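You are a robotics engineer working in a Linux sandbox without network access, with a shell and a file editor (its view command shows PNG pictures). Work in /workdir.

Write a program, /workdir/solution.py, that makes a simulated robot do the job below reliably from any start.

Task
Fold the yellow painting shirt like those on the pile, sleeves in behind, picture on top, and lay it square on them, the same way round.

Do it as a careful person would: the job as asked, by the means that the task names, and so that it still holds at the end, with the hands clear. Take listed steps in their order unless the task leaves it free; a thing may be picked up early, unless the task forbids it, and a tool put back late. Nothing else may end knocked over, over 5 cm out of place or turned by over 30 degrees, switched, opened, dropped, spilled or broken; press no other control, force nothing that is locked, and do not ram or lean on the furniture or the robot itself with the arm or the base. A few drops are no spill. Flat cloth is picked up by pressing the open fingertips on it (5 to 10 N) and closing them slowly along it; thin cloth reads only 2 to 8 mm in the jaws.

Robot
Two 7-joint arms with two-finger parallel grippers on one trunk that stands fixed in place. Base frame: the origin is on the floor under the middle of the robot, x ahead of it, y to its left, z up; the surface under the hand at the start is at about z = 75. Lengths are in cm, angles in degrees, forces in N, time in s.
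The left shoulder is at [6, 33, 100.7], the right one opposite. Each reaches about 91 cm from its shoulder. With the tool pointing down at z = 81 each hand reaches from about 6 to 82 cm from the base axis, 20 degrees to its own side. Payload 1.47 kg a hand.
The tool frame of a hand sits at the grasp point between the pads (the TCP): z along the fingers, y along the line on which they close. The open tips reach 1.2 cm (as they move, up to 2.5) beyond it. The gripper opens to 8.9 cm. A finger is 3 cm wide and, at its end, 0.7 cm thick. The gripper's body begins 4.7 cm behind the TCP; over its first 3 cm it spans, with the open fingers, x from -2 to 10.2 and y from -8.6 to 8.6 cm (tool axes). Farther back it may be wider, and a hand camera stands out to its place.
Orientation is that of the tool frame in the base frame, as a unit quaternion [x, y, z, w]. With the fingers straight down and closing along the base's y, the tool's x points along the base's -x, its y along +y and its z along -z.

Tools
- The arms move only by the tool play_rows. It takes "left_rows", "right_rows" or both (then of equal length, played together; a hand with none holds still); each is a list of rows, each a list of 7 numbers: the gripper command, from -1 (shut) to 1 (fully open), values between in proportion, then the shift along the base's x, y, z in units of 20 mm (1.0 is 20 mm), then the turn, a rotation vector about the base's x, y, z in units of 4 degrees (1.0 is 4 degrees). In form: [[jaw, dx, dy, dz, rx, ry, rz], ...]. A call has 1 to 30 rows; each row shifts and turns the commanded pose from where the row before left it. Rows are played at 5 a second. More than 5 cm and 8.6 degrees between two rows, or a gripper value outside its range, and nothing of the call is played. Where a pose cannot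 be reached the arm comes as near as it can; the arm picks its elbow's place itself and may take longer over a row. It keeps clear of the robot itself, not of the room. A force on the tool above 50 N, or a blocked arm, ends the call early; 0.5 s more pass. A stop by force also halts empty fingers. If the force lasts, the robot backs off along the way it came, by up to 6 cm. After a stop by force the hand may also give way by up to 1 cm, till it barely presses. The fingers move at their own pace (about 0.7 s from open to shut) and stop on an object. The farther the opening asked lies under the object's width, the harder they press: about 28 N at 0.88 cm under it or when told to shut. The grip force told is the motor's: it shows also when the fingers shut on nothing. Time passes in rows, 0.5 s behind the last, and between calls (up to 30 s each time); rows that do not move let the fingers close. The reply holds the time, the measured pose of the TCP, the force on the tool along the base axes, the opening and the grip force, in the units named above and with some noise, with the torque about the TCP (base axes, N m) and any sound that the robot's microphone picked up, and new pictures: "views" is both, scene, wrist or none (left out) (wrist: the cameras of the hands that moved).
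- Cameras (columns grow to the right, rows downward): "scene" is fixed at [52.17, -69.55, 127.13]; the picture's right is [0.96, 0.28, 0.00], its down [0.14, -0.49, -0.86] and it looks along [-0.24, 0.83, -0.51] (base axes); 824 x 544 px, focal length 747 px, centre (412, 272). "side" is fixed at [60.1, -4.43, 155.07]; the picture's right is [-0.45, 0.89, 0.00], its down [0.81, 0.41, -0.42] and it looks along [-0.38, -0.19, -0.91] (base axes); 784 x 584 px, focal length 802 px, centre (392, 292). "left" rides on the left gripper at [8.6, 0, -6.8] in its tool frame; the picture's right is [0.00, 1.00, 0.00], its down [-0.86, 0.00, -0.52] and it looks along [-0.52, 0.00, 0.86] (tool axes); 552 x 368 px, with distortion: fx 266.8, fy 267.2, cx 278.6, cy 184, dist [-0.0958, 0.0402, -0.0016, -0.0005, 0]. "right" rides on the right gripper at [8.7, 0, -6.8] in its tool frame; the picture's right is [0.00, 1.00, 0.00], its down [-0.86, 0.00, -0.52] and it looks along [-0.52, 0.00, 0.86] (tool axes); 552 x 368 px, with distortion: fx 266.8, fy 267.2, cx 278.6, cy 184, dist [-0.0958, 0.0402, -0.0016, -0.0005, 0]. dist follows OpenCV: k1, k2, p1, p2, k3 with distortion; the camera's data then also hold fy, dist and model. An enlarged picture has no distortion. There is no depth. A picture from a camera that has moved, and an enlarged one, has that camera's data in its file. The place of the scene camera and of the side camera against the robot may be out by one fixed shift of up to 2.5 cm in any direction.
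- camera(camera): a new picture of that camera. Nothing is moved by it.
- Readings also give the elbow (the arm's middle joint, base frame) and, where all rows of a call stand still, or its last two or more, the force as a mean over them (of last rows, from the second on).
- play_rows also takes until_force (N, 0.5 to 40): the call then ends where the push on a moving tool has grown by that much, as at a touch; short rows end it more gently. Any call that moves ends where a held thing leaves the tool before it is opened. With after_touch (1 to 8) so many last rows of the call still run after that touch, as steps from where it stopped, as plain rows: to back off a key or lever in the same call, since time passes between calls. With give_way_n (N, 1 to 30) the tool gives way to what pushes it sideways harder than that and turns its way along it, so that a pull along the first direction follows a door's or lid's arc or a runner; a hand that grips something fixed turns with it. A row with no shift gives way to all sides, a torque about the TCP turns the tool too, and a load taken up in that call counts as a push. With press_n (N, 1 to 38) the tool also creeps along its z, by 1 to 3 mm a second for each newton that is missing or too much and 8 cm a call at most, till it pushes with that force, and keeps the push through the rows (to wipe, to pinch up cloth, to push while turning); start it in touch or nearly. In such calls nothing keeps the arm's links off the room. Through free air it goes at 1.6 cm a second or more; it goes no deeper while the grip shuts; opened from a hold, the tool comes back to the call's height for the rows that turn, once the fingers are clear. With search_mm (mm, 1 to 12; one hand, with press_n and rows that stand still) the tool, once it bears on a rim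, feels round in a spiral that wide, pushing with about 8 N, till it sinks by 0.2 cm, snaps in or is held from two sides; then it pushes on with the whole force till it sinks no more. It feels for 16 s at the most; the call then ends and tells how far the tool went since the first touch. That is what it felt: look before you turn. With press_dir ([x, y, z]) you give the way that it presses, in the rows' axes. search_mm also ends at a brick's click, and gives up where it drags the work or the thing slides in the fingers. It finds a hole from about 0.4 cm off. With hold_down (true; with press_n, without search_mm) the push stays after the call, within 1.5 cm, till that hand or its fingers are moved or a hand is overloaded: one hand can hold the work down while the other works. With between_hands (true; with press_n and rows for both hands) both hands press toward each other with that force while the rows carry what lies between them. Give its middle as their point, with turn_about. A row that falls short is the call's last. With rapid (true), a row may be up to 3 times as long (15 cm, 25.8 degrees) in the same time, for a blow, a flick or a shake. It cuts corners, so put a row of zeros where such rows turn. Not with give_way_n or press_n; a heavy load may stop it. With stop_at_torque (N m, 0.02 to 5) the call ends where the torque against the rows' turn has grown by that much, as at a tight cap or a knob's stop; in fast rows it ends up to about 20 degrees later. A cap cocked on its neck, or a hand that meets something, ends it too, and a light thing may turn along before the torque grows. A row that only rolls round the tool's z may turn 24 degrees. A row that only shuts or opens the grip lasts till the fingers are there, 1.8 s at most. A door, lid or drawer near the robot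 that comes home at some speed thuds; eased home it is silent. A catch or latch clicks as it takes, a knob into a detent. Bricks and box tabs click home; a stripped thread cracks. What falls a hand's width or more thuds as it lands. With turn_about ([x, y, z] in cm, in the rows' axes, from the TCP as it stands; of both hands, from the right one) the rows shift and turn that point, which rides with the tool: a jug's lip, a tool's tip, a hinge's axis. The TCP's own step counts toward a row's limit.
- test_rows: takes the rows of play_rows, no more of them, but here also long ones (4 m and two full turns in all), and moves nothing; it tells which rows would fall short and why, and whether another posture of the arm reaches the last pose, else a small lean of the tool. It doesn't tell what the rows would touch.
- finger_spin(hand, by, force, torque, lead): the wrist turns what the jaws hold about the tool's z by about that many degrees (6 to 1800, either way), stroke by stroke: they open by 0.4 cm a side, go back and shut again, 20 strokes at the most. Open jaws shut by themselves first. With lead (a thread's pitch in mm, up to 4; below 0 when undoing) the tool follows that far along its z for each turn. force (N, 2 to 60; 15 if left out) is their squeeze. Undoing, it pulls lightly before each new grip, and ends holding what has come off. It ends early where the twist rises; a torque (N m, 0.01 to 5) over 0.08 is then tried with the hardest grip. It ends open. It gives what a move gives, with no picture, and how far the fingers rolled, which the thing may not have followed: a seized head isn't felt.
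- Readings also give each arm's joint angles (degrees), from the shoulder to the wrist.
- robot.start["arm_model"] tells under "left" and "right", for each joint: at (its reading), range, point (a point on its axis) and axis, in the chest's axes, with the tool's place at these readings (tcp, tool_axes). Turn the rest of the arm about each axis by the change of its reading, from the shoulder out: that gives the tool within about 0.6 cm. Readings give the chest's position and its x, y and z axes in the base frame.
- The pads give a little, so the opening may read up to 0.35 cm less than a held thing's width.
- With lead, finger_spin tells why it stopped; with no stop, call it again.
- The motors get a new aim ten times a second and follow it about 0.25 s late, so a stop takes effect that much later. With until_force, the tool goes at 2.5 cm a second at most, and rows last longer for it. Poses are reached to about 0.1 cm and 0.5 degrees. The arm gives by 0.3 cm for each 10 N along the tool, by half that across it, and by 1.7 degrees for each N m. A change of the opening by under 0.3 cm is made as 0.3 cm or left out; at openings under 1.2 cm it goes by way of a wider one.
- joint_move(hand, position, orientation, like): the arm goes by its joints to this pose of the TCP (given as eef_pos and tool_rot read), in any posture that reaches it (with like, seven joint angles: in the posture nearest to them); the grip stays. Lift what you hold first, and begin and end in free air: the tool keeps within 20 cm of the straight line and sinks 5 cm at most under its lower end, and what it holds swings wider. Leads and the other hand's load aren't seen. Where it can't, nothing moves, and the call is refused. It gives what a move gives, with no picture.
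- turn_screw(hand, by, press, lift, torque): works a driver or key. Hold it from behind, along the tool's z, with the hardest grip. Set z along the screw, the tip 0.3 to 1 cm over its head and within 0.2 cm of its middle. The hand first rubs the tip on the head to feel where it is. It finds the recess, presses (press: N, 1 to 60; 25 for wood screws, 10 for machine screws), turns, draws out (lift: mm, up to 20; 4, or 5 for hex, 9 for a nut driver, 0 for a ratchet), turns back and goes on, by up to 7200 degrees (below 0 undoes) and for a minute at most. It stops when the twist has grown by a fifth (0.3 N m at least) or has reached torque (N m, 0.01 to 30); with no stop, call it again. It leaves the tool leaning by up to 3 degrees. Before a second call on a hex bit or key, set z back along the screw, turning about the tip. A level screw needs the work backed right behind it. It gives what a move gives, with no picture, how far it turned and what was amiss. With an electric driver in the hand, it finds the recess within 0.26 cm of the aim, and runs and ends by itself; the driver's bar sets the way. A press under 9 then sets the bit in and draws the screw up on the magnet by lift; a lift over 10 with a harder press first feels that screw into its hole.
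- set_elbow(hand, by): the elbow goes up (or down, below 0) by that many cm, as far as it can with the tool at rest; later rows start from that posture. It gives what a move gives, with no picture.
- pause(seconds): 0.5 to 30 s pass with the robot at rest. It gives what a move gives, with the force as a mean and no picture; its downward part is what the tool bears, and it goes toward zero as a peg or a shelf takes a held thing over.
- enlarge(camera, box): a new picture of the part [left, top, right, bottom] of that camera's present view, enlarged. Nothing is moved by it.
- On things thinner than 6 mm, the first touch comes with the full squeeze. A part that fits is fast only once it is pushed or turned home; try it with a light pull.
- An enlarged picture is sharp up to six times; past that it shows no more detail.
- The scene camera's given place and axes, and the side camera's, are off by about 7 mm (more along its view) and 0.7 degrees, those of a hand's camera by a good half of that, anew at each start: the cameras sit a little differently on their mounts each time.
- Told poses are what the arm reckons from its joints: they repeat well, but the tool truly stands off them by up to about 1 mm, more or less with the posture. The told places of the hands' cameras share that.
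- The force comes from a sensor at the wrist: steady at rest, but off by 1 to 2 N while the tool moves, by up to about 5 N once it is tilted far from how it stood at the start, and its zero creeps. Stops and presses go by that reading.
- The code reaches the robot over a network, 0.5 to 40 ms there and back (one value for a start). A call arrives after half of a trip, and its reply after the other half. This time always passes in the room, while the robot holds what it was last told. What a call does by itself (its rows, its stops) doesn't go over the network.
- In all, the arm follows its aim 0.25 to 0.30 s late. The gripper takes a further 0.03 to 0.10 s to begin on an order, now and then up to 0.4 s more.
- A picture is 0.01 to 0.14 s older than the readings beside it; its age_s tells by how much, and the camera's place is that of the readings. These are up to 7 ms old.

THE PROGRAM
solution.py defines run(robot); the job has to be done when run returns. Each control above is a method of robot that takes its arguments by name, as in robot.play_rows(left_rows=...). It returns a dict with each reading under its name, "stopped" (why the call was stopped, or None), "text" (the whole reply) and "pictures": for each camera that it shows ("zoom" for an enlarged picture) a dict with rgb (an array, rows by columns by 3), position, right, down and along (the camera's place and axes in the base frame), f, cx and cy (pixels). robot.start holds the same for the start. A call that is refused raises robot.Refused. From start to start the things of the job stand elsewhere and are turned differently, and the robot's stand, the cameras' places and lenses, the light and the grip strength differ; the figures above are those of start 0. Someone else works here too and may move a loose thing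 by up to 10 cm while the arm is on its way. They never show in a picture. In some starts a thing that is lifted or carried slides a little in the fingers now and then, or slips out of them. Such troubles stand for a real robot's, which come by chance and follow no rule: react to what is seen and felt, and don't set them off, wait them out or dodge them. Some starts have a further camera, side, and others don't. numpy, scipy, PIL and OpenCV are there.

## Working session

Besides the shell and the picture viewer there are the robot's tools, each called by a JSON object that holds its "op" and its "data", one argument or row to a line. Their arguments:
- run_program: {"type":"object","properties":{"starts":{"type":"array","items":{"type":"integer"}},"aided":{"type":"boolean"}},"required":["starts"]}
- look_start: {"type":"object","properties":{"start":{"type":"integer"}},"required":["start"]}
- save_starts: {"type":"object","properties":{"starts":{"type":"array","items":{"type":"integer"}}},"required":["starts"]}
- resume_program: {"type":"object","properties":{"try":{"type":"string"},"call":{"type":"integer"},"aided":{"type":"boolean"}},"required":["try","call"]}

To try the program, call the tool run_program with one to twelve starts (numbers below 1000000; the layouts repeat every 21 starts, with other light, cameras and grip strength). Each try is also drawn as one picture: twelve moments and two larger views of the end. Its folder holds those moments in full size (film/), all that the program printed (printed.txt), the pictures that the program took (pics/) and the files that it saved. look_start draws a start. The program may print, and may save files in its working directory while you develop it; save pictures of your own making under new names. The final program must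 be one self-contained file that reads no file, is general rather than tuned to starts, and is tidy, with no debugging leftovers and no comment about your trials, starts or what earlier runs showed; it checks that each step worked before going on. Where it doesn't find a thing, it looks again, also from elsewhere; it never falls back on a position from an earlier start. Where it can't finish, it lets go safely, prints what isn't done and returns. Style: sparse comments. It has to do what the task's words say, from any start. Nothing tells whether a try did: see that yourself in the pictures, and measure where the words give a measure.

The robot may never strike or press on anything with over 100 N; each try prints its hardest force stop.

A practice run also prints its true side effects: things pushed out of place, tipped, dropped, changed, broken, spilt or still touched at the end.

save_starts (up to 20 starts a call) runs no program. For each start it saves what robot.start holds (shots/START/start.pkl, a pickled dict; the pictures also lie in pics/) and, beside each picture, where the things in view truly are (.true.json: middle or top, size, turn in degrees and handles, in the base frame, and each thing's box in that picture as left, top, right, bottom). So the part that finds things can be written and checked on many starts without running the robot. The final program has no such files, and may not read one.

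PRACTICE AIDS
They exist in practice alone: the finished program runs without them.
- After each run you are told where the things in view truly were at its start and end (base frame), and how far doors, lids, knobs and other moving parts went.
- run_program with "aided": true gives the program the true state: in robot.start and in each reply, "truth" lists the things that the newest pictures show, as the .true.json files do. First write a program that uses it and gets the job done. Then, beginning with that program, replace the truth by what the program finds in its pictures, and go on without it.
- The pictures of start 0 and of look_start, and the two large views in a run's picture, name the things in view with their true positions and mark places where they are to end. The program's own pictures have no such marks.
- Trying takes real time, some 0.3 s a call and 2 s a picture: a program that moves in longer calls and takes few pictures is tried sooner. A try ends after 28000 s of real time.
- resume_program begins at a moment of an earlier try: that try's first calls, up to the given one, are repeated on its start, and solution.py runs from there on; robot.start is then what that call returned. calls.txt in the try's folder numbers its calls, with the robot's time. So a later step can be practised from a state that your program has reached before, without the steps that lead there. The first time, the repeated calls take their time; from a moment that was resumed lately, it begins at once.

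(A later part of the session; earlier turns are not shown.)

View /workdir/pics/a.png

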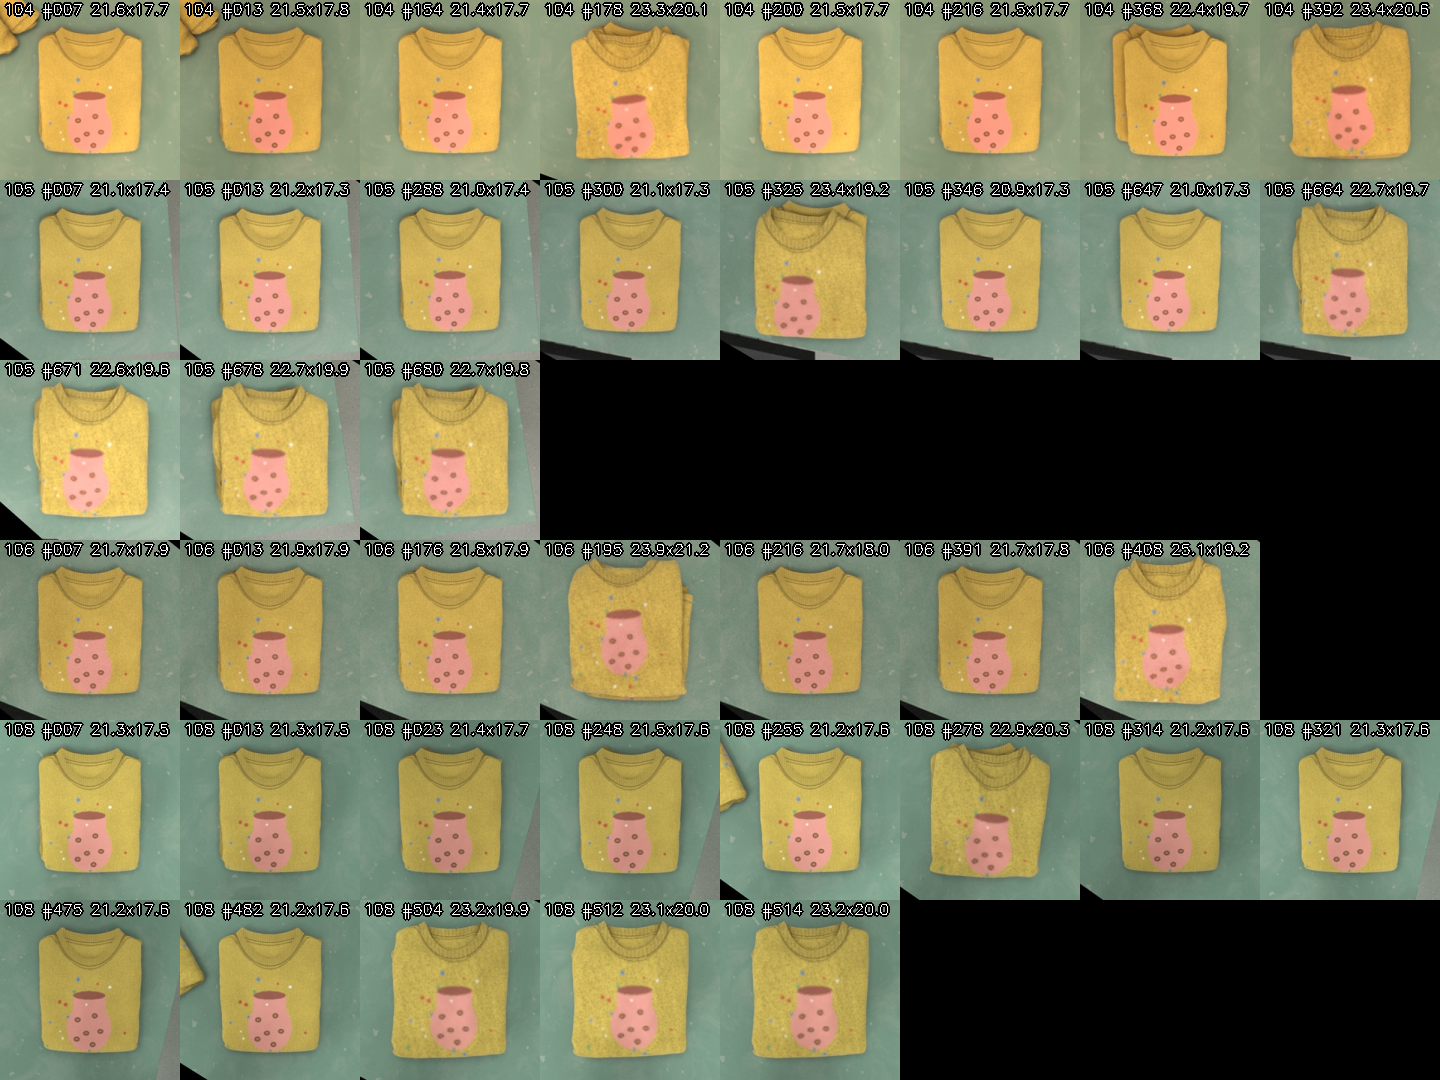

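View /workdir/runs/055_start105/film.png

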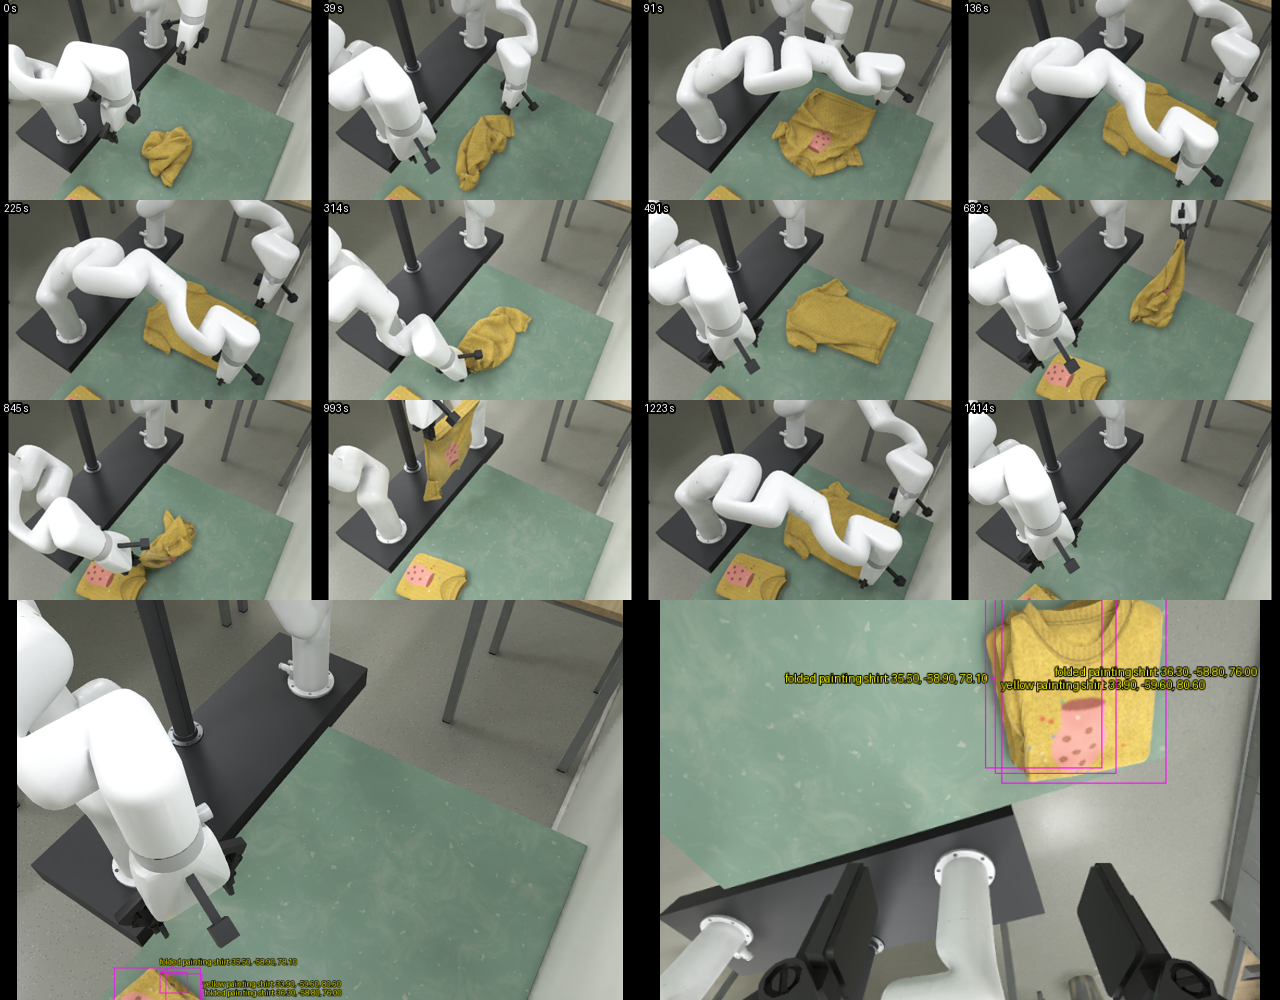

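```bash
cd /workdir; python3 dev/ends.py 055 every 9 160 104 105
```

```text
(no output)
```

View /workdir/pics/a.png

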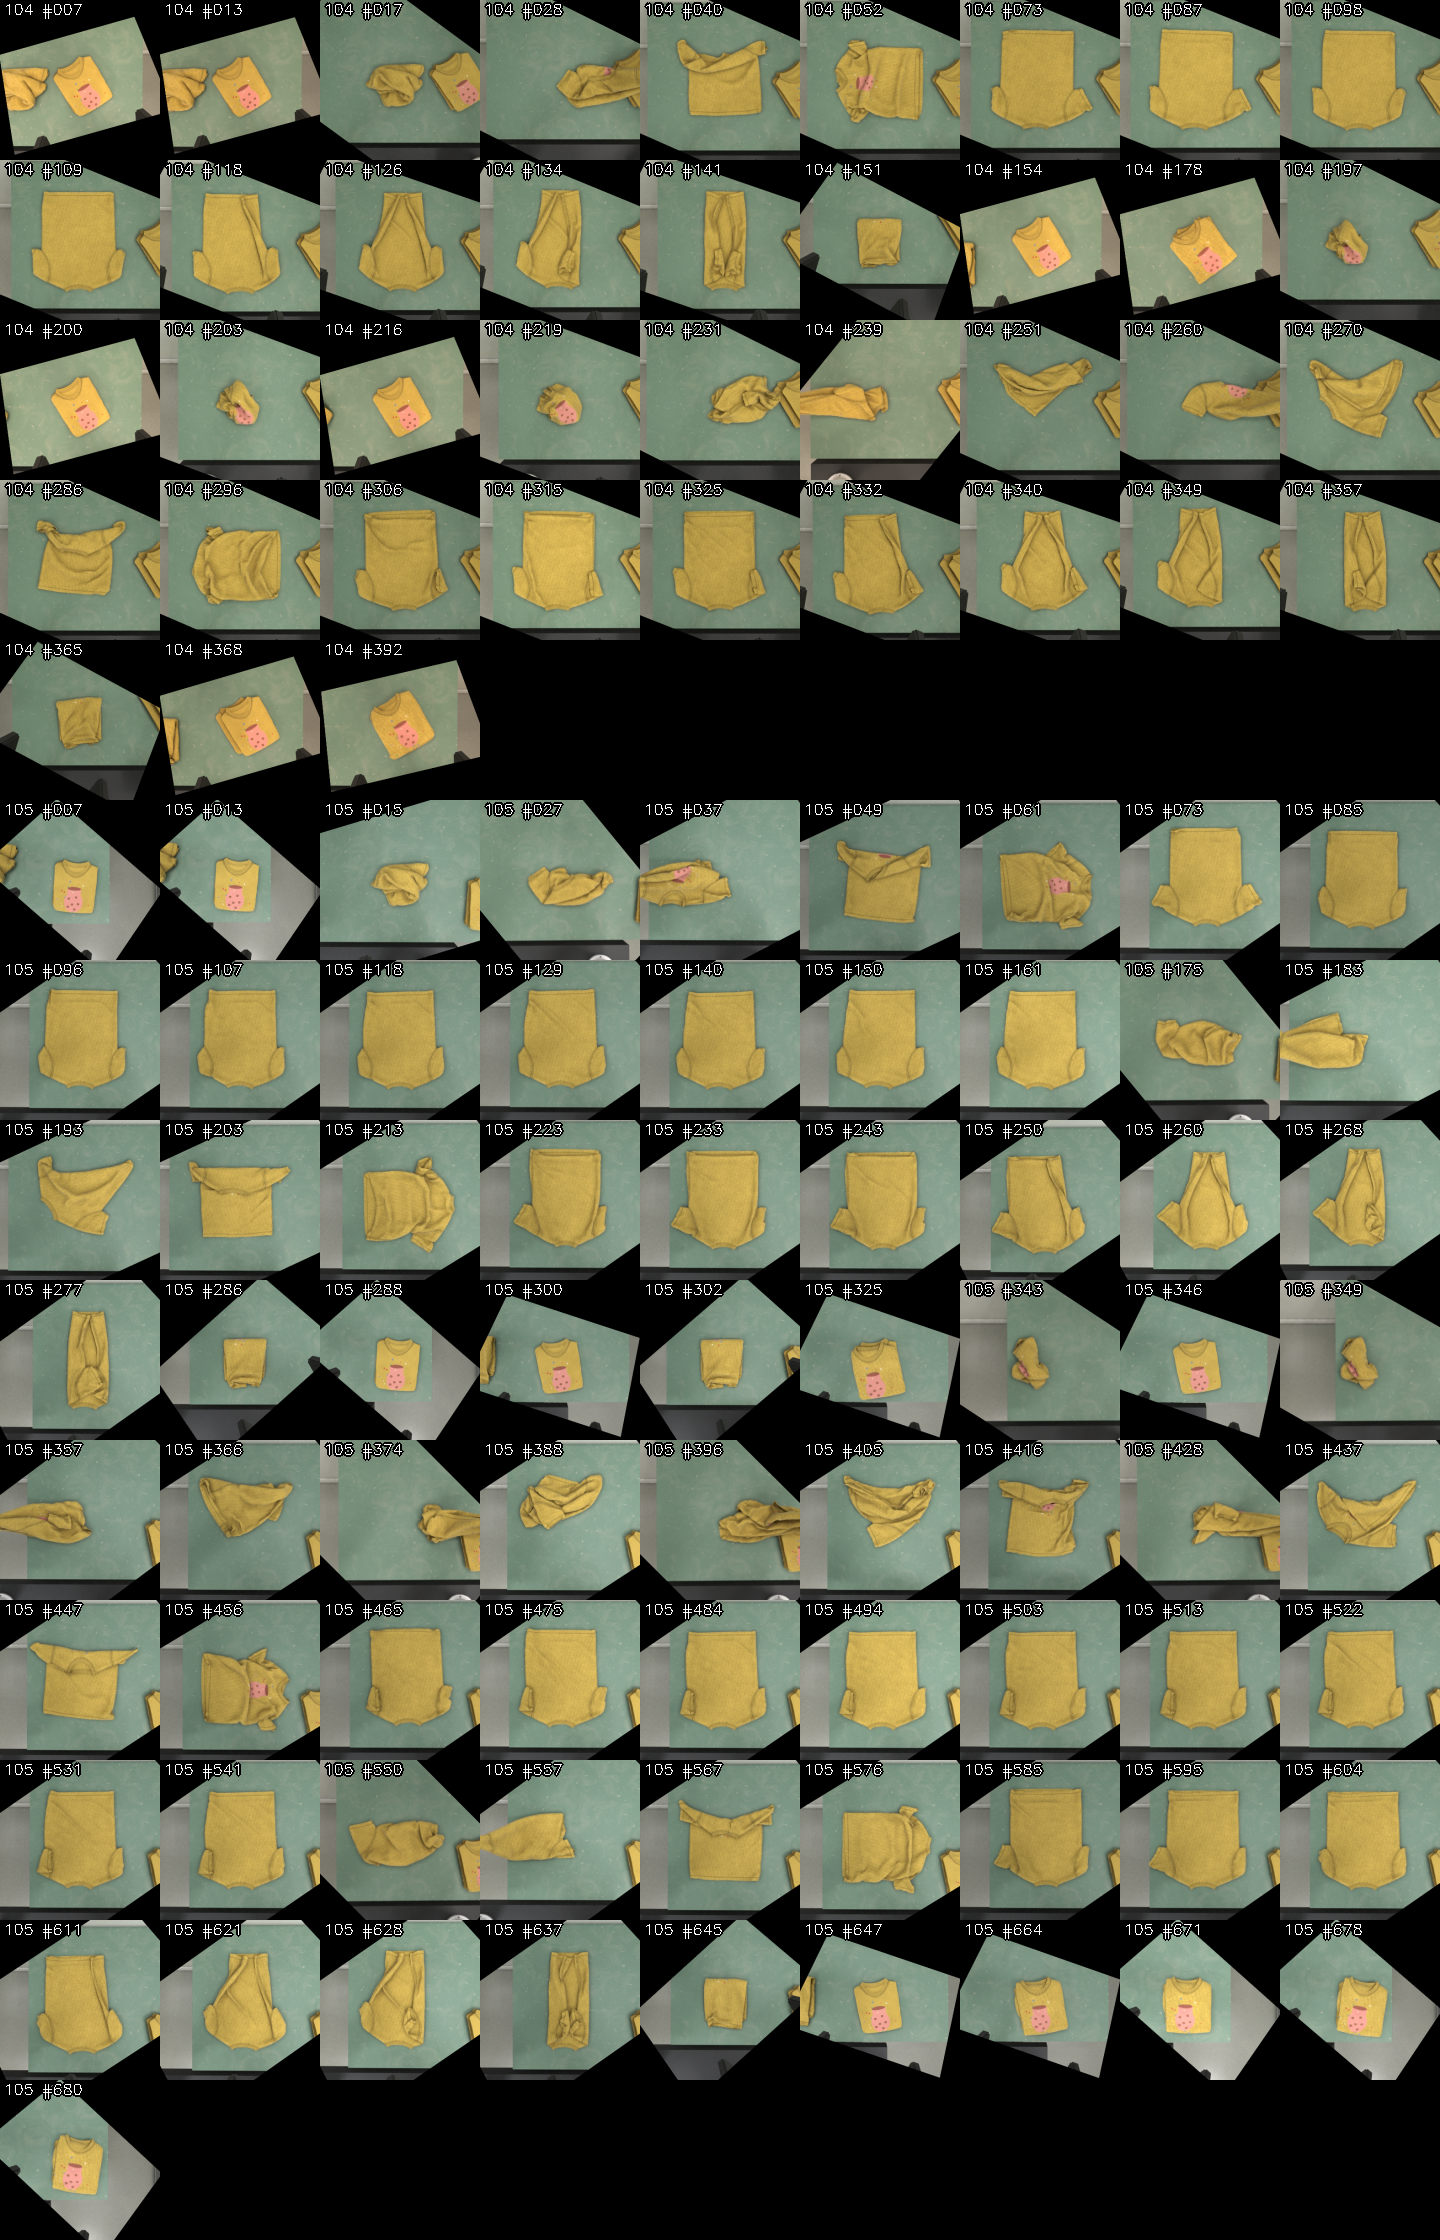

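```bash
cd /workdir; ls; ls runs | tail -15; wc -l solution.py dev/core.py dev/job.py; df -h /workdir | tail -1
```

```text
dev
pics
runs
shots
solution.py
start0
052_start58
053_start58
054_start58
055_start100
055_start101
055_start102
055_start103
055_start104
055_start105
055_start106
055_start107
055_start108
055_start109
055_start110
055_start111
  1189 solution.py
   546 dev/core.py
   639 dev/job.py
  2374 total
/dev/vda        252G  4.4G   77G   6% /
```

```bash
cd /workdir; cat dev/job.py | sed -n 1,420p
```

```text
# ---------------------------------------------------------------- the job

def pair(centre, facing, width, z):
    """Poses of two hands that hold a line of cloth between them."""
    lean = 18 * abs(np.sin(np.radians(facing)))
    return {h: dict(p=np.r_[centre + SIDE[h] * width / 2 * heading(facing + 90), z], az=facing, lean=(0, -SIDE[h] * lean))
            for h in HANDS}


def pusher(hand, pile, way, back=0.0):
    """Pose with both open fingertips against the lowest shirt's side, the hand leaning clear of what lies above."""
    ahead = heading(pile.turn + way)
    p = np.r_[pile.origin - ahead * (pile.size[1] / 2 + 1.0 + back), TABLE - 1.0]
    out = outward(hand, p)
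    lean = min(range(31), key=lambda size: 10 * abs(strain(hand, p, size * ahead)) + abs(size - 14))
    p[2] += 0.03 * lean + 0.18 * abs(strain(hand, p, lean * ahead))
    return dict(p=p, az=out + wrap(bearing(-ahead) - out), lean=lean * ahead, w=FULL_OPEN)


def apart(a, b):
    """How far one frame is from another, its turn counted in."""
    return dist(a.origin, b.origin) + 0.12 * abs(wrap(a.turn - b.turn))


def laying_strain(place):
    """How far beyond easy reach the hands get in laying a folded shirt on a place."""
    radii = np.array([[radius(h, place.world([u, 7 * SIDE[h]])) for u in (11, -8)] for h in HANDS])
    return np.maximum(radii - 77, 0).max(1).sum() + np.maximum(30 - radii, 0).sum()


class Job:
    def __init__(self, robot):
        self.arms = Arms(robot)
        self.table = self.near = self.wall = self.left = self.collar = None
        self.pile = self.home = self.pile_top = self.picture = self.neckline = None
        self.where = self.ends = self.expected = None
        self.aim = np.zeros(2)

    # ------------------------------------------------------------ seeing

    def overview(self, x=56, height=68):
        self.arms.fly({h: viewing_pose(h, np.array([x, 28.0 * SIDE[h]]), height) for h in HANDS})
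        return [View(self.arms.picture(h), (55, 0), TABLE, 90) for h in HANDS]

    def patches(self, views, least_print=0.0):
        """The middles of the cloth patches on the table, the likeliest pile first."""
        found = [(view.whole(c, self.table), len(view.print_on(c)) * CELL ** 2, centroid(c))
                 for view in views for c in view.outlines(view.cloth, neck=3)]
        found.sort(key=lambda patch: patch[:2], reverse=True)
        return [spot for _, area, spot in found if area >= least_print and depth_in(self.table, spot) > 0]

    def survey(self):
        """Finds the table's top, the pile and, roughly, the shirt."""
        for x, height in ((56, 68), (46, 74), (66, 74)):
            views = self.overview(x, height)
            tops = [c for view in views for c in view.outlines(view.table, neck=1.5)[:1]]
            if not tops:
                continue
            self.table = hull(np.vstack(tops))
            (self.near, _), (self.wall, self.left) = self.table.min(0), self.table.max(0)
            self.collar = float(np.clip(self.near - 1.5, 27, 36))
            for spot in self.patches(views, 10):
                if self.measure_pile(spot):
                    others = [other for other in self.patches(views) if dist(other, spot) > 15]
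                    self.where = others[0] if others else np.array([self.near + 25, self.middle()])
                    return
        raise Trouble("the pile was not found")

    def view_of(self, where, height, level, box, hand=None):
        hand = hand or min(HANDS, key=lambda h: radius(h, where))
        self.arms.fly({hand: viewing_pose(hand, where, height)})
        return View(self.arms.picture(hand, box), where, level)

    def sight(self, spot, top):
        """Frame, outline and view of the folded shirts at a spot, if they show whole and alone."""
        for height in (46, 60):
            view = self.view_of(spot, height, top - 1.2, (86, 0, 466, 253))
            for outline in view.outlines(view.cloth) + view.outlines(view.cloth, neck=3):
                _, sides, angle = cv2.minAreaRect(np.float32(outline))
                picture = view.print_on(outline)
                if (16 < min(sides) < 25 and max(sides) < 29 and signed_area(outline) > 0.8 * np.prod(sides)
                        and len(picture) * CELL ** 2 > 10 and dist(centroid(outline), spot) < 14 and view.whole(outline, self.table)):
                    turn = angle + 90 * round((bearing(centroid(outline) - picture.mean(0)) - angle) / 90)
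                    return view.block(outline, wrap(turn), TABLE + 0.5), outline, view
        return None

    def measure_pile(self, spot):
        """Takes the pile's height, size and place, and where its picture and its collar sit."""
        for _ in range(3):
            rough = self.sight(spot, TABLE + 4)
            if rough is None:
                return False
            self.pile_top = self.feel_height(rough[0].origin)
            seen = self.sight(rough[0].origin, self.pile_top)
            if seen and dist(seen[0].origin, rough[0].origin) < 2:
                self.home, outline, view = seen
                self.pile, self.picture = self.home, self.home.local(view.print_on(outline))
                self.neckline = view.seams(self.home)
                return True
        return False

    def find_pile(self, load=0.0):
        seen = self.sight(self.pile.origin, self.pile_top + load)
        if not seen:
            for spot in self.patches(self.overview(), 10):
                if not seen and (load or dist(spot, self.where) > 15):
                    seen = self.sight(spot, self.pile_top + load)
        if seen:
            self.pile = Frame(seen[0].origin, seen[0].turn, self.home.size)
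        return bool(seen)

    def follow_pile(self):
        """Looks at the bare pile again; if someone has moved it, it belongs there from now on."""
        before = self.pile
        if self.find_pile() and apart(before, self.pile) > 3:
            self.home = Frame(self.home.origin + self.pile.origin - before.origin,
                              self.home.turn + self.pile.turn - before.turn, self.home.size)

    def feel_height(self, spot):
        hand = min(HANDS, key=lambda h: radius(h, spot))
        self.arms.fly({hand: dict(p=np.r_[spot, TABLE + 11], az=outward(hand, spot), lean=(0, 0), w=1.5)})
        self.arms.move({hand: dict(z=TABLE)}, speed=5, until_force=3)
        height = self.arms.tip(hand)[2] + 0.03 * self.arms.reply[hand + "_force"][2]
        self.arms.move({hand: dict(by=[0, 0, 8])})
        return height

    def look(self, height=64, level=0.5, hand=None):
        """A view of the shirt and its outline."""
        box = (76, 0, 476, 267)
        for attempt in range(4):
            view = self.view_of(self.where, height, TABLE + level, box, hand)
            free = view.fill(self.table) & ~view.hidden_by(self.pile.corners(2), self.pile_top)
            free = free | (cv2.dilate(view.fill(self.table), disc(8)) > view.fill(self.table))
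            outlines = view.outlines(view.cloth & free)
            if outlines and (hand or attempt > 1 or view.whole(outlines[0], self.table)):
                self.where = centroid(outlines[0])
                return view, outlines[0]
            self.where = centroid(outlines[0]) if outlines else np.array([self.near + 25, self.middle() + 25 * (attempt - 1)])
            height, box = 70, box if outlines else None
        raise Trouble("the shirt was not found")

    # ------------------------------------------------------------ room on the table

    def free_span(self):
        return self.pile.corners()[:, 1].max() + 3, self.left - 3

    def middle(self):
        return float(np.clip(np.mean(self.free_span()), -14, 14))

    def clear_line(self, pile):
        """The least y on which the spread shirt keeps clear of the pile."""
        corners = pile.corners()
        rim = np.vstack([np.linspace(a, b, 5) for a, b in zip(corners, np.roll(corners, 1, 0))])
        return float(np.max(rim[:, 1] + np.where(rim[:, 0] < self.collar + 24, 27, 20)))

    def hem_room(self, reach):
        """How far from the robot's middle the hem may lie for both hands to get at it with that reach."""
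        return np.sqrt(reach ** 2 - (self.collar + LENGTH - 9) ** 2) - 27

    def make_room(self):
        limit = min(self.left - 26, self.hem_room(82), 17)
        if self.clear_line(self.pile) > limit:
            _, push = self.best_push(self.pushes(lambda pile: 3 * max(self.clear_line(pile) - limit + 3, 0)))
            if not self.push(push):
                raise Trouble("the pile did not move aside")

    # ------------------------------------------------------------ moving the pile

    def pushes(self, cost_of):
        """Pushes along arcs (way, length, turn), and None for no push, cheapest first."""
        options = [(cost_of(self.pile), None)]
        for push in itertools.product((90, -90), range(2, 45), range(-60, 61, 4)):
            if abs(push[2]) < 2.8 * push[1]:
                options.append((cost_of(self.pile.pushed(*push)) + 1.5 + 0.04 * push[1] + 0.02 * abs(push[2]), push))
        return sorted(options, key=lambda option: option[0])

    def pile_hand(self):
        return min(HANDS, key=lambda h: radius(h, self.home.origin))

    def best_push(self, options, obstacle=None, homeward=False):
        """The first push that the hand can make and, unless it is homeward, undo."""
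        hand = self.pile_hand()
        for cost, push in options:
            if push is None:
                return cost, None
            way, length, turn = push
            path = [self.pile.pushed(way, length * s, turn * s) for s in (1, 0.7, 0.4)]
            if obstacle is not None and any(overlap(pile.corners(), obstacle.corners(2.5)) for pile in path):
                continue
            poses = [pusher(hand, self.pile, way), pusher(hand, path[0], way), pusher(hand, path[0], -way)]
            strains, wind, overhang = ((6, 4), 165, 4.5) if homeward else ((6, 1.5, 1.5), 150, 1.5)
            if (min(depth_in(self.table, corner) for corner in path[0].corners()) > -overhang
                    and all(abs(strain(hand, p["p"], p["lean"])) < most and abs(p["az"] - outward(hand, p["p"])) < wind
                            for p, most in zip(poses, strains))):
                return cost, push

    def push(self, push, load=0.0):
        """Tells whether the pile arrived."""
        if push is None:
            return True
        arms, hand = self.arms, self.pile_hand()
        way, length, turn = push
        path = [self.pile.pushed(way, length * s, turn * s) for s in np.linspace(0, 1, int(length / 1.8) + 2)]
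        start = pusher(hand, self.pile, way, back=3)
        arms.fly({hand: dict(start, p=start["p"] + [0, 0, 16])})
        arms.move({hand: dict(by=[0, 0, -7])})
        arms.move({hand: dict(z=start["p"][2])}, speed=5, until_force=6)
        if arms.tip(hand)[2] < start["p"][2] + 0.9:
            arms.move({hand: pusher(hand, path[0], way), "speed": 6}, *({hand: pusher(hand, pile, way), "rows": 1} for pile in path[1:]),
                      {hand: {}, "rows": 1}, {hand: pusher(hand, path[-1], way, back=3)})
            self.pile = path[-1]
        arms.move({hand: dict(by=[0, 0, 14])})
        self.find_pile(load)
        return apart(self.pile, path[-1]) < 6

    def return_pile(self):
        for limit in (2.0, 3.2, 3.2, 3.2):
            if apart(self.pile, self.home) > limit:
                self.push(self.best_push(self.pushes(lambda pile: 2 * apart(pile, self.home)), homeward=True)[1], LOAD)
        if dist(self.pile.origin, self.home.origin) > 4.5:
            raise Trouble("the pile is not back in its place")

    # ------------------------------------------------------------ handling cloth

    def plan(self, grips, slack, hands=None, twist=0):
        """The cheapest way to give grips to hands: cost, poses and {hand: grip}."""
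        plans = []
        for order in [hands] if hands else itertools.permutations(HANDS, len(grips)):
            given = dict(zip(order, grips))
            facing = bearing(given["left"][0] - given["right"][0]) - 90 if len(given) == 2 else None
            if facing is None or abs(wrap(facing)) < 125:
                plans.append((*plan_pinch(given, slack, self.wall, None if facing is None else wrap(facing) + twist), given))
        return min(plans, key=lambda plan: plan[0], default=(np.inf, None, None))

    def pinch(self, plan, opening=BITE + 1.8, force=7, level=TABLE):
        """One finger holds the cloth on the grip's spot while the other sweeps its edge into the jaws."""
        _, poses, grips = plan
        if poses is None:
            raise Trouble("the cloth is out of reach")
        arms, empty = self.arms, list(poses)
        sweep = {}
        for h, (_, inward) in grips.items():
            line = heading(poses[h]["az"] + 90)
            sweep[h] = np.r_[line * (line @ inward) * opening / 2, 0]

        def over(height, share):
            return {h: dict(poses[h], p=poses[h]["p"] - share * sweep[h] + [0, 0, level - TABLE + height], w=opening) for h in empty}

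        arms.fly(over(7, 1))
        for share, press in ((1, force), (0.7, force + 2)):
            if not arms.move(over(0.6, share), speed=12):
                break
            arms.move({**each(empty), "rows": 2}, {**{h: dict(w=0, by=sweep[h]) for h in empty}, "rows": round(opening)},
                      {**each(empty), "rows": 1}, press_n=press)
            empty = [h for h in poses if not arms.holds(h)]
            if not empty:
                return list(poses)
            arms.move(each(empty, by=[0, 0, 4]), {**over(4, 0.7), "rows": 4})
        raise Trouble("the fingers did not catch the cloth")

    def haul(self, *ways, **options):
        """Moves hands that hold cloth, and checks that they still do."""
        played = self.arms.move(*ways, **options)
        if not played or not all(self.arms.holds(h) for h in HANDS if h in ways[0]):
            raise Trouble("the cloth slipped from the fingers")

    def release(self, ways, brush=BITE):
        """Opens, and strokes the edge that stood between the fingers down along {hand: way}."""
        rise = each(ways, by=[0, 0, 9], w=2.6)
        if not self.arms.move({**{h: dict(w=2.6, by=np.r_[0.3 * way, 0]) for h, way in ways.items()}, "rows": 2},
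                              {**{h: dict(by=np.r_[brush * way, 0.6]) for h, way in ways.items()}, "speed": 8}, rise):
            self.arms.move({**each(ways, w=2.6), "rows": 2}, rise)

    def swing(self, goal):
        """Waypoints that bring two hands to their poses with the line between them turning evenly."""
        arms = self.arms
        ends = []
        for tips in ([arms.tip(h) for h in HANDS], [goal[h]["p"] for h in HANDS]):
            line = (tips[0] - tips[1])[:2]
            ends.append(np.r_[np.mean(tips, 0)[:2], wrap(bearing(line) - 90), np.linalg.norm(line)])
        ways = []
        for s in np.linspace(0, 1, 2 + int(abs(ends[1][2] - ends[0][2]) / 22))[1:]:
            state = ends[0] + s * (ends[1] - ends[0])
            way = pair(state[:2], *state[2:], 0)
            for h in HANDS:
                now = arms.pose[h]
                way[h]["p"][2] = now[2] + (goal[h]["p"][2] - now[2]) * s ** 0.5
                way[h].update(az=now[3] + s * (goal[h]["az"] - now[3]), lean=now[4:6] + s * (goal[h]["lean"] - now[4:6]))
            ways.append(way)
        return ways

    def lay(self, end, facing, length, width, drop, crosswise=False):
        """Lifts the shirt by both hands and draws it out flat along the table to end."""
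        arms = self.arms
        ahead = heading(facing)
        now = wrap(bearing(arms.tip("left") - arms.tip("right")) - 90)
        twist = {h: 90 * np.sign(-facing if abs(facing) > 45 else arms.pose[h][3] - now) * crosswise for h in HANDS}

        def at(back, height):
            poses = pair(end - back * ahead, facing, width, TABLE + height)
            return {h: dict(pose, az=facing + twist[h]) for h, pose in poses.items()}

        self.haul(each(HANDS, by=[0, 0, 5]), *self.swing(at(length + 4, drop + 5)))
        self.haul(at(length - 1, drop - 2), at(8, 5), {**at(0, 1.0), "speed": 12})
        self.ends, self.expected = [arms.tip(h)[:2] for h in HANDS], facing
        self.release({h: ahead if crosswise else SIDE[h] * heading(facing + 90) for h in HANDS}, BITE + 1.5)
        self.where = end - length / 2 * ahead

    def lay_ahead(self, slack=0.0):
        low, high = self.free_span()
        width = dist(self.arms.tip("left")[:2], self.arms.tip("right")[:2]) + slack
        width = min(width, 2 * min(self.middle() - low, high - self.middle()) - 6)
        self.lay(np.array([max(self.near + 3, 31) + 35, self.middle()]), 0, 35, max(width, 22), 38)

    def trail(self, hand, keep):
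        """Hangs the shirt from one hand and draws it to that hand's side, so that its farthest point trails."""
        side, x, y = SIDE[hand], max(self.near + 17, 44), self.middle()
        az = np.clip(self.arms.pose[hand][3], -75, 75)
        self.haul({hand: dict(by=[0, 0, 12])},
                  {hand: dict(p=[x, y - 15 * side, TABLE + 56], az=az, lean=(0, 0))})
        end = [x, y + 32 * side, TABLE + 22] if keep else [x, y + 19 * side, TABLE + 2.5]
        self.haul({hand: dict(p=[x, y + 10 * side, TABLE + 26])}, {hand: dict(p=end)})
        if not keep:
            self.release({hand: np.array([0, side])})
        self.where = np.array([x, y])

    def let_go(self):
        """Puts down whatever is held, in the middle of the free space."""
        arms = self.arms
        holders = [h for h in HANDS if arms.holds(h)][:1]
        empty = [h for h in HANDS if h not in holders]
        arms.move({**each(empty, w=5), "rows": 2}, {h: dict(z=max(arms.tip(h)[2] + 3, TABLE + 15)) for h in empty})
        for h in holders:
            if arms.tip(h)[2] < TABLE + 3:
                arms.move({h: dict(w=4), "rows": 2}, {h: dict(by=[0, 0, 12])})
                continue
            try:
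                arms.park(OTHER[h])
                self.trail(h, keep=False)
            except Trouble:
                arms.move({h: dict(w=5), "rows": 2}, {h: dict(z=max(arms.tip(h)[2], TABLE + 15))})

    # ------------------------------------------------------------ spreading

    def pinch_farthest(self, outline, score, hands=None):
        """Pinches the outline's point of highest score that lies on the free table and in reach."""
        points = outline[::4]
        for tip in points[np.argsort(-score(points))]:
            grip = tip_grip(outline, tip)
            if depth_in(self.table, tip) > 2 and depth_in(self.pile.corners(), tip) < -3.5:
                plan = self.plan([grip], 60, hands)
                if plan[1]:
                    return self.pinch(plan, opening=BITE + 2)[0]
        raise Trouble("the shirt is out of reach")

    def hang_out(self, outline, score, rounds):
        """Takes the lowest point of the hanging shirt, over some rounds, and lays it out by the last two."""
        hand = self.pinch_farthest(outline, score)
        for left_over in reversed(range(rounds)):
            self.trail(hand, keep=not left_over)
            start, hand = self.arms.tip(hand)[:2], OTHER[hand]
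            _, outline = self.look(hand=hand)
            self.pinch_farthest(outline, lambda points: SIDE[hand] * (points[:, 1] - start[1]), [hand])
        self.lay_ahead(slack=5)

    def lay_by_sleeves(self, outline, cuff, end):
        """Lays the shirt out by a cuff and by the tip at which it was let go."""
        near = outline[np.linalg.norm(outline - end, axis=1) < max(-depth_in(outline, end), 0) + 10]
        tip = near[np.argmax(near @ unit(end - centroid(outline)))]
        self.pinch(self.plan([tip_grip(outline, cuff), tip_grip(outline, tip)], 75), opening=BITE + 2)
        self.lay_ahead()

    def open_up(self, view, outline, ends):
        """Works toward a hold on both sleeves, from which the hem hangs open."""
        cuffs = find_cuffs(view, outline)
        trailing = [cuff for cuff in cuffs if ends and min(dist(cuff, end) for end in ends) > 12]
        if trailing:
            self.lay_by_sleeves(outline, trailing[0], max(ends, key=lambda end: dist(end, trailing[0])))
        elif ends:
            self.hang_out(outline, lambda points: np.linalg.norm(points[:, None] - ends, axis=2).sum(1), 1)
        elif cuffs:
            self.hang_out(outline, lambda points: -np.linalg.norm(points - cuffs[0], axis=1), 1)
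        else:
            self.hang_out(outline, lambda points: np.linalg.norm(points - centroid(outline), axis=1), 2)

    def berth(self):
        """Where the hem is laid for folding, and the bearing to there from the collar."""
        y = min(max(0, self.clear_line(self.pile)), self.left - 26)
        hem_y = np.clip(y, -self.hem_room(76), max(self.hem_room(76), self.pile.corners()[:, 1].max() + 20))
        facing = float(np.clip(np.degrees((hem_y - y) / 33), -10, 10))
        return np.array([self.collar + 10, y]) + (LENGTH - 12) * heading(facing), facing

    def plan_hem(self, hem, outline, left, twist=0):
        """Plan that gives the left hand that side's corner; to be turned over, the hem is held across its own edge."""
        sides = {s: side_grip(hem, outline, s) for s in (1, -1)}
        corners = {s: end_grip(hem, outline, hem.local(sides[s][0])[1] + 0.5 * s, -1) for s in (1, -1)}
        plans = [(self.plan([corners[left], corners[-left]], 45, HANDS, twist), True),
                 (self.plan([sides[left], sides[-left]], 45, HANDS), False)]
        return min(plans, key=lambda option: option[0][0] + 40 * (left > 0 and not option[1]))

    def lay_by_hem(self, hem, outline, face_up):
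        """Lays the shirt face down with its collar near or, if the hands must change corners first, sideways.

        Tells whether it was held by its side edges, which leaves the hem flat."""
        plan, crosswise = self.plan_hem(hem, outline, 1 if face_up else -1)
        place = *self.berth(), LENGTH - 1.5
        if not plan[1]:
            low, high = self.free_span()
            side = 1 if low + high > 0 else -1
            plan, crosswise = self.plan_hem(hem, outline, -1 if face_up else 1, 90 * side)
            y = max(min(-8, high - 33), low + 4) if side > 0 else min(max(8, low + 33), high - 4)
            place = np.array([max(self.near + 21, 48), y]), -90 * side, 31
        self.pinch(plan)
        width = np.clip(dist(*(grip[0] for grip in plan[2].values())) + 1, 22, HEM - 2 * BITE) + (0.6 if crosswise else 1.8)
        self.lay(*place, width, LENGTH - 1.5, crosswise=crosswise)
        self.ends, self.expected = None, self.expected + 180
        return not crosswise
```

```bash
cd /workdir; cat dev/job.py | sed -n 420,640p
```

```text
    def spread(self):
        """Gets the shirt flat and face down with its collar near; gives its hem's frame and its outline."""
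        relays = smoothed = 0
        for _ in range(32):
            view, outline = self.look()
            hem, ends = find_hem(view, outline, self.expected), self.ends
            face_up = len(view.print_on(outline)) * CELL ** 2 > 8
            if hem and smoothed >= 3 and not face_up and abs(wrap(hem.turn - 180)) < 22 and lies_flat(hem, outline):
                return hem, outline
            self.ends = self.expected = None
            relays = (relays + 1) % 11 if hem else 0
            before, smoothed = smoothed, 0
            try:
                if relays:
                    smoothed = before + 1 if self.lay_by_hem(hem, outline, face_up) else 0
                else:
                    self.open_up(view, outline, ends)
            except Trouble:
                self.let_go()
                self.follow_pile()
        raise Trouble("the shirt could not be spread flat")

    # ------------------------------------------------------------ folding

    def arc(self, targets, height, rise):
        """Turns the held cloth over like a page, to {hand: spot}."""
        moves = {}
        for h, spot in targets.items():
            start, end = self.arms.tip(h), np.r_[spot, TABLE + height] + heel(self.arms.pose[h][4:6])
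            moves[h] = start, end - start, dist(start[:2], end[:2])
        ways = []
        for s in np.linspace(0, 1, 5 + int(max(span for _, _, span in moves.values()) / 3))[1:]:
            along = 0.3 * (1 - np.cos(np.pi * s)) + 0.4 * s
            up = rise * abs(np.sin(np.pi * s)) ** 0.8
            ways.append({"rows": 1, **{h: dict(p=start + shift * [along, along, s] + [0, 0, up * span])
                                       for h, (start, shift, span) in moves.items()}})
        self.haul(*ways)

    def fold_in(self, shirt, spot, side, line, height, pull=0.0):
        """Folds one place of a side edge over the line that lies so far from the shirt's middle."""
        hand, = self.pinch(self.plan([(shirt.world(spot), -side * shirt.v)], 20), opening=BITE + 2)
        self.arc({hand: shirt.world([spot[0] + pull, 2 * side * line - spot[1]])}, height, 0.36)
        self.release({hand: -side * shirt.v})

    def fold_sides(self, shirt, outline):
        half = self.home.size[1] / 2
        for s in (1, -1):
            middle = side_at(shirt.local(outline), 7, s, 3) - HEM / 2
            self.fold_in(shirt, shirt.local(side_grip(shirt, outline, s, 3.0)[0]), s, middle + half - 0.7, 1.6)
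            outline = self.look(58)[1]
        for s, height in ((1, 1.7), (-1, 2.4)):
            points = shirt.local(outline)
            hem = shirt.world([end_at(points, 0, -1, 5), (side_at(points, 3, 1) - side_at(points, 3, -1)) / 2])
            shirt = Frame(hem, bearing(find_neck(shirt, outline) - hem))
            points = shirt.local(outline)
            score = s * points[:, 1] - 0.3 * abs(points[:, 0] - 33)
            tip = points[score > score.max() - 0.6].mean(0)
            slack = 0.2 * (s * tip[1] - HEM / 2)
            self.fold_in(shirt, tip - [0, s * (BITE - 0.3)], s, half - slack, height, pull=2.0)
            outline = self.look(58, 1.0)[1]
        points = shirt.local(outline)
        widths = np.array([side_at(points, u, 1, 1) + side_at(points, u, -1, 1) for u in range(3, 39, 5)])
        if np.any(abs(widths - 2 * half + 1) > 3):
            raise Trouble("the sides did not fold in straight")
        return shirt, outline

    def fold_hem_over(self, shirt, outline):
        points = shirt.local(outline)
        low, high = ([s * side_at(points, u, s) for s in (1, -1)] for u in (3, 35))
        plan = self.plan([end_grip(shirt, outline, v, -1) for v in (low[0] - 1.8, low[1] + 1.8)], 30)
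        hands = self.pinch(plan)
        crease = points[:, 0].max() - self.home.size[0] + 1.3
        held = {h: shirt.local(plan[2][h][0]) for h in hands}
        self.arc({h: shirt.world([2 * crease - u - 0.5, v + np.mean(high) - np.mean(low)]) for h, (u, v) in held.items()}, 2.6, 0.38)
        self.release({h: shirt.u for h in hands})
        self.where = shirt.world([crease + self.home.size[0] / 2, 0])
        return shirt.turn

    def find_folded(self, turn):
        view, outline = self.look(46, 1.5)
        turn += wrap(cv2.minAreaRect(np.float32(outline))[2] - turn, 90)
        folded = view.block(outline, turn, TABLE + 0.5)
        if np.any(abs(folded.size - self.home.size) > 4):
            raise Trouble("the fold did not come out neat")
        return folded

    # ------------------------------------------------------------ stacking

    def transfer(self, folded, place, level):
        """Carries the folded shirt by the corners of its fold and draws it out flat on a place."""
        bite, reach = BITE + 1, folded.size / 2 - [0, 2.3]
        grips = [(folded.world([bite - reach[0], SIDE[h] * np.sign(folded.u[0]) * reach[1]]), folded.u) for h in HANDS]
        self.pinch(self.plan(grips, 20, HANDS), opening=bite + 1.6, force=9)
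        held = {h: self.arms.pose[h].copy() for h in HANDS}
        spin = wrap(place.turn) - wrap(folded.turn, 180)
        turned = Frame((0, 0), spin)

        def over(u, height):
            return {h: dict(p=np.r_[place.world([u, SIDE[h] * reach[1]]), level + height], az=held[h][3] + spin,
                            lean=turned.world(held[h][4:6])) for h in HANDS}

        hang = folded.size[0] - bite
        end = bite - 0.6 - self.home.size[0] / 2
        high = self.pile_top + hang + 3
        self.haul(each(HANDS, by=np.r_[-3 * folded.u, 5]), {h: dict(xy=held[h][:2] - 5 * folded.u, z=high) for h in HANDS}, speed=13)
        self.haul(*self.swing(over(end + hang + 1.5, high - level)), speed=15)
        self.haul(over(end + hang - 0.5, hang), over(end + 4, 5), over(end, 1.7), speed=10)
        self.release({h: -place.u for h in HANDS}, bite + 1.5)
        self.where = place.origin

    def pat(self, place, level):
        """Pats the folded shirt flat over its sleeves and along its fold."""
        hand = min(HANDS, key=lambda h: radius(h, place.origin))
        out = outward(hand, place.origin)
        spots = [(place.world([u, v]), depth) for u, depth in ((2, 1.5), (-8.5, 1.0)) for v in (-2, 2)]
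        self.arms.fly({hand: dict(p=np.r_[spots[0][0], level + 7], az=out + wrap(place.turn - out, 180), lean=(0, 0), w=7)})
        for spot, depth in spots:
            self.arms.move({hand: dict(p=np.r_[spot, level + 5.5])}, {hand: dict(z=level + depth), "speed": 8},
                           {hand: {}, "rows": 2}, {hand: dict(z=level + 5.5), "speed": 12})

    def fetch_pile(self, folded):
        """Brings the pile within reach of both hands, first putting the folded shirt aside if it is in the way."""
        self.follow_pile()
        options = self.pushes(lambda pile: 0.6 * laying_strain(pile))
        choices = [(*self.best_push(options, folded), None)]
        for y in np.arange(self.left - 13, self.left - 45, -6):
            aside = Frame([max(self.near + 15, 44), y], 0, folded.size)
            if not overlap(aside.corners(3), self.pile.corners()):
                cost, push = self.best_push(options, aside)
                choices.append((cost + 3 + laying_strain(aside), push, aside))
        _, push, aside = min(choices, key=lambda choice: choice[0])
        if aside:
            self.transfer(folded, aside, TABLE)
        if not self.push(push):
            raise Trouble("the pile did not come within reach")
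        return self.find_folded(aside.turn if aside else folded.turn) if push or aside else folded

    def inspect(self, folded):
        """By how much the shirt on the pile is out, as a share of what is allowed; corrects the aim for another go."""
        seen = self.sight(self.pile.origin, self.pile_top + LOAD)
        if seen is None:
            return np.inf
        stack, outline, view = seen
        points, picture, half = self.pile.local(outline), view.print_on(outline), self.home.size / 2 + 0.2
        match = cv2.matchTemplate(view.seams(self.pile, 4), self.neckline, cv2.TM_CCOEFF_NORMED)
        off_middle = abs(np.argmax(match.max(0)) * CELL - 4)
        shift = self.pile.local(picture).mean(0) - self.picture.mean(0)
        self.aim = np.clip(self.aim - 0.5 * shift, -1.5, 1.5)
        errors = np.r_[points.max(0) - half, -points.min(0) - half, stack.size - self.home.size, off_middle,
                       abs(shift) + np.maximum(self.home.size - folded.size - 1, 0) / 2]
        hidden = 1 - len(picture) / len(self.picture)
        return max(errors.max() / 2.5, jut(stack, outline) / 1.2, hidden / 0.35)

    def heap(self, hand):
        """Puts the held shirt down at the end of the table that is away from the pile."""
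        self.where = np.array([max(self.near + 17, 44), min(self.left - 14, 22 + 8 * SIDE[hand])])
        az = np.clip(self.arms.pose[hand][3], -75, 75)
        self.haul({hand: dict(by=[0, 0, 12])}, {hand: dict(z=TABLE + 52, az=az, lean=(0, 0))}, {hand: dict(xy=self.where)})
        self.haul({hand: dict(z=TABLE + 5)})
        self.release({hand: np.array([0, 1])})

    def clear_pile(self):
        """Takes the shirt off the pile and well away from it."""
        for _ in range(4):
            spot = self.pile.world([-3, 0])
            level = self.feel_height(spot)
            try:
                if level > self.pile_top + 0.3:
                    hand, = self.pinch(self.plan([(spot, self.pile.v)], 60), opening=6, level=level)
                else:
                    outline = self.look()[1]
                    if max(depth_in(self.pile.corners(), point) for point in outline) < -7:
                        break
                    hand = self.pinch_farthest(outline, lambda points: points[:, 1])
                self.heap(hand)
            except Trouble:
                self.let_go()
        self.follow_pile()

    def fold_and_stack(self, allowed):
        self.make_room()
        turn = self.fold_hem_over(*self.fold_sides(*self.spread()))
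        folded = self.fetch_pile(self.find_folded(turn))
        self.transfer(folded, Frame(self.pile.world(self.aim), self.pile.turn), self.pile_top)
        self.pat(self.pile, self.pile_top)
        if self.inspect(folded) > allowed:
            raise Trouble("the shirt does not lie neat and square on the pile")
        before = self.pile
        self.return_pile()
        if self.pile is not before and self.inspect(folded) > allowed + 0.15:
            raise Trouble("the pile came askew on its way back")

    def work(self):
        """Folds anew until the shirt lies well on the pile; gives what is amiss in the end, if anything."""
        flaw = None
        for allowed in ALLOWED:
            try:
                if flaw:
                    self.clear_pile()
                self.fold_and_stack(allowed)
                return None
            except Trouble as trouble:
                flaw = str(trouble)
                self.let_go()
        return flaw

    def run(self):
        flaws = []
        try:
            self.survey()
            flaws.append(self.work())
            if flaws[0]:
                self.return_pile()
        except Trouble as trouble:
            flaws.append(str(trouble))
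        for hand in HANDS:
            self.arms.park(hand)
        for flaw in filter(None, flaws):
            print("Not done:", flaw)
```

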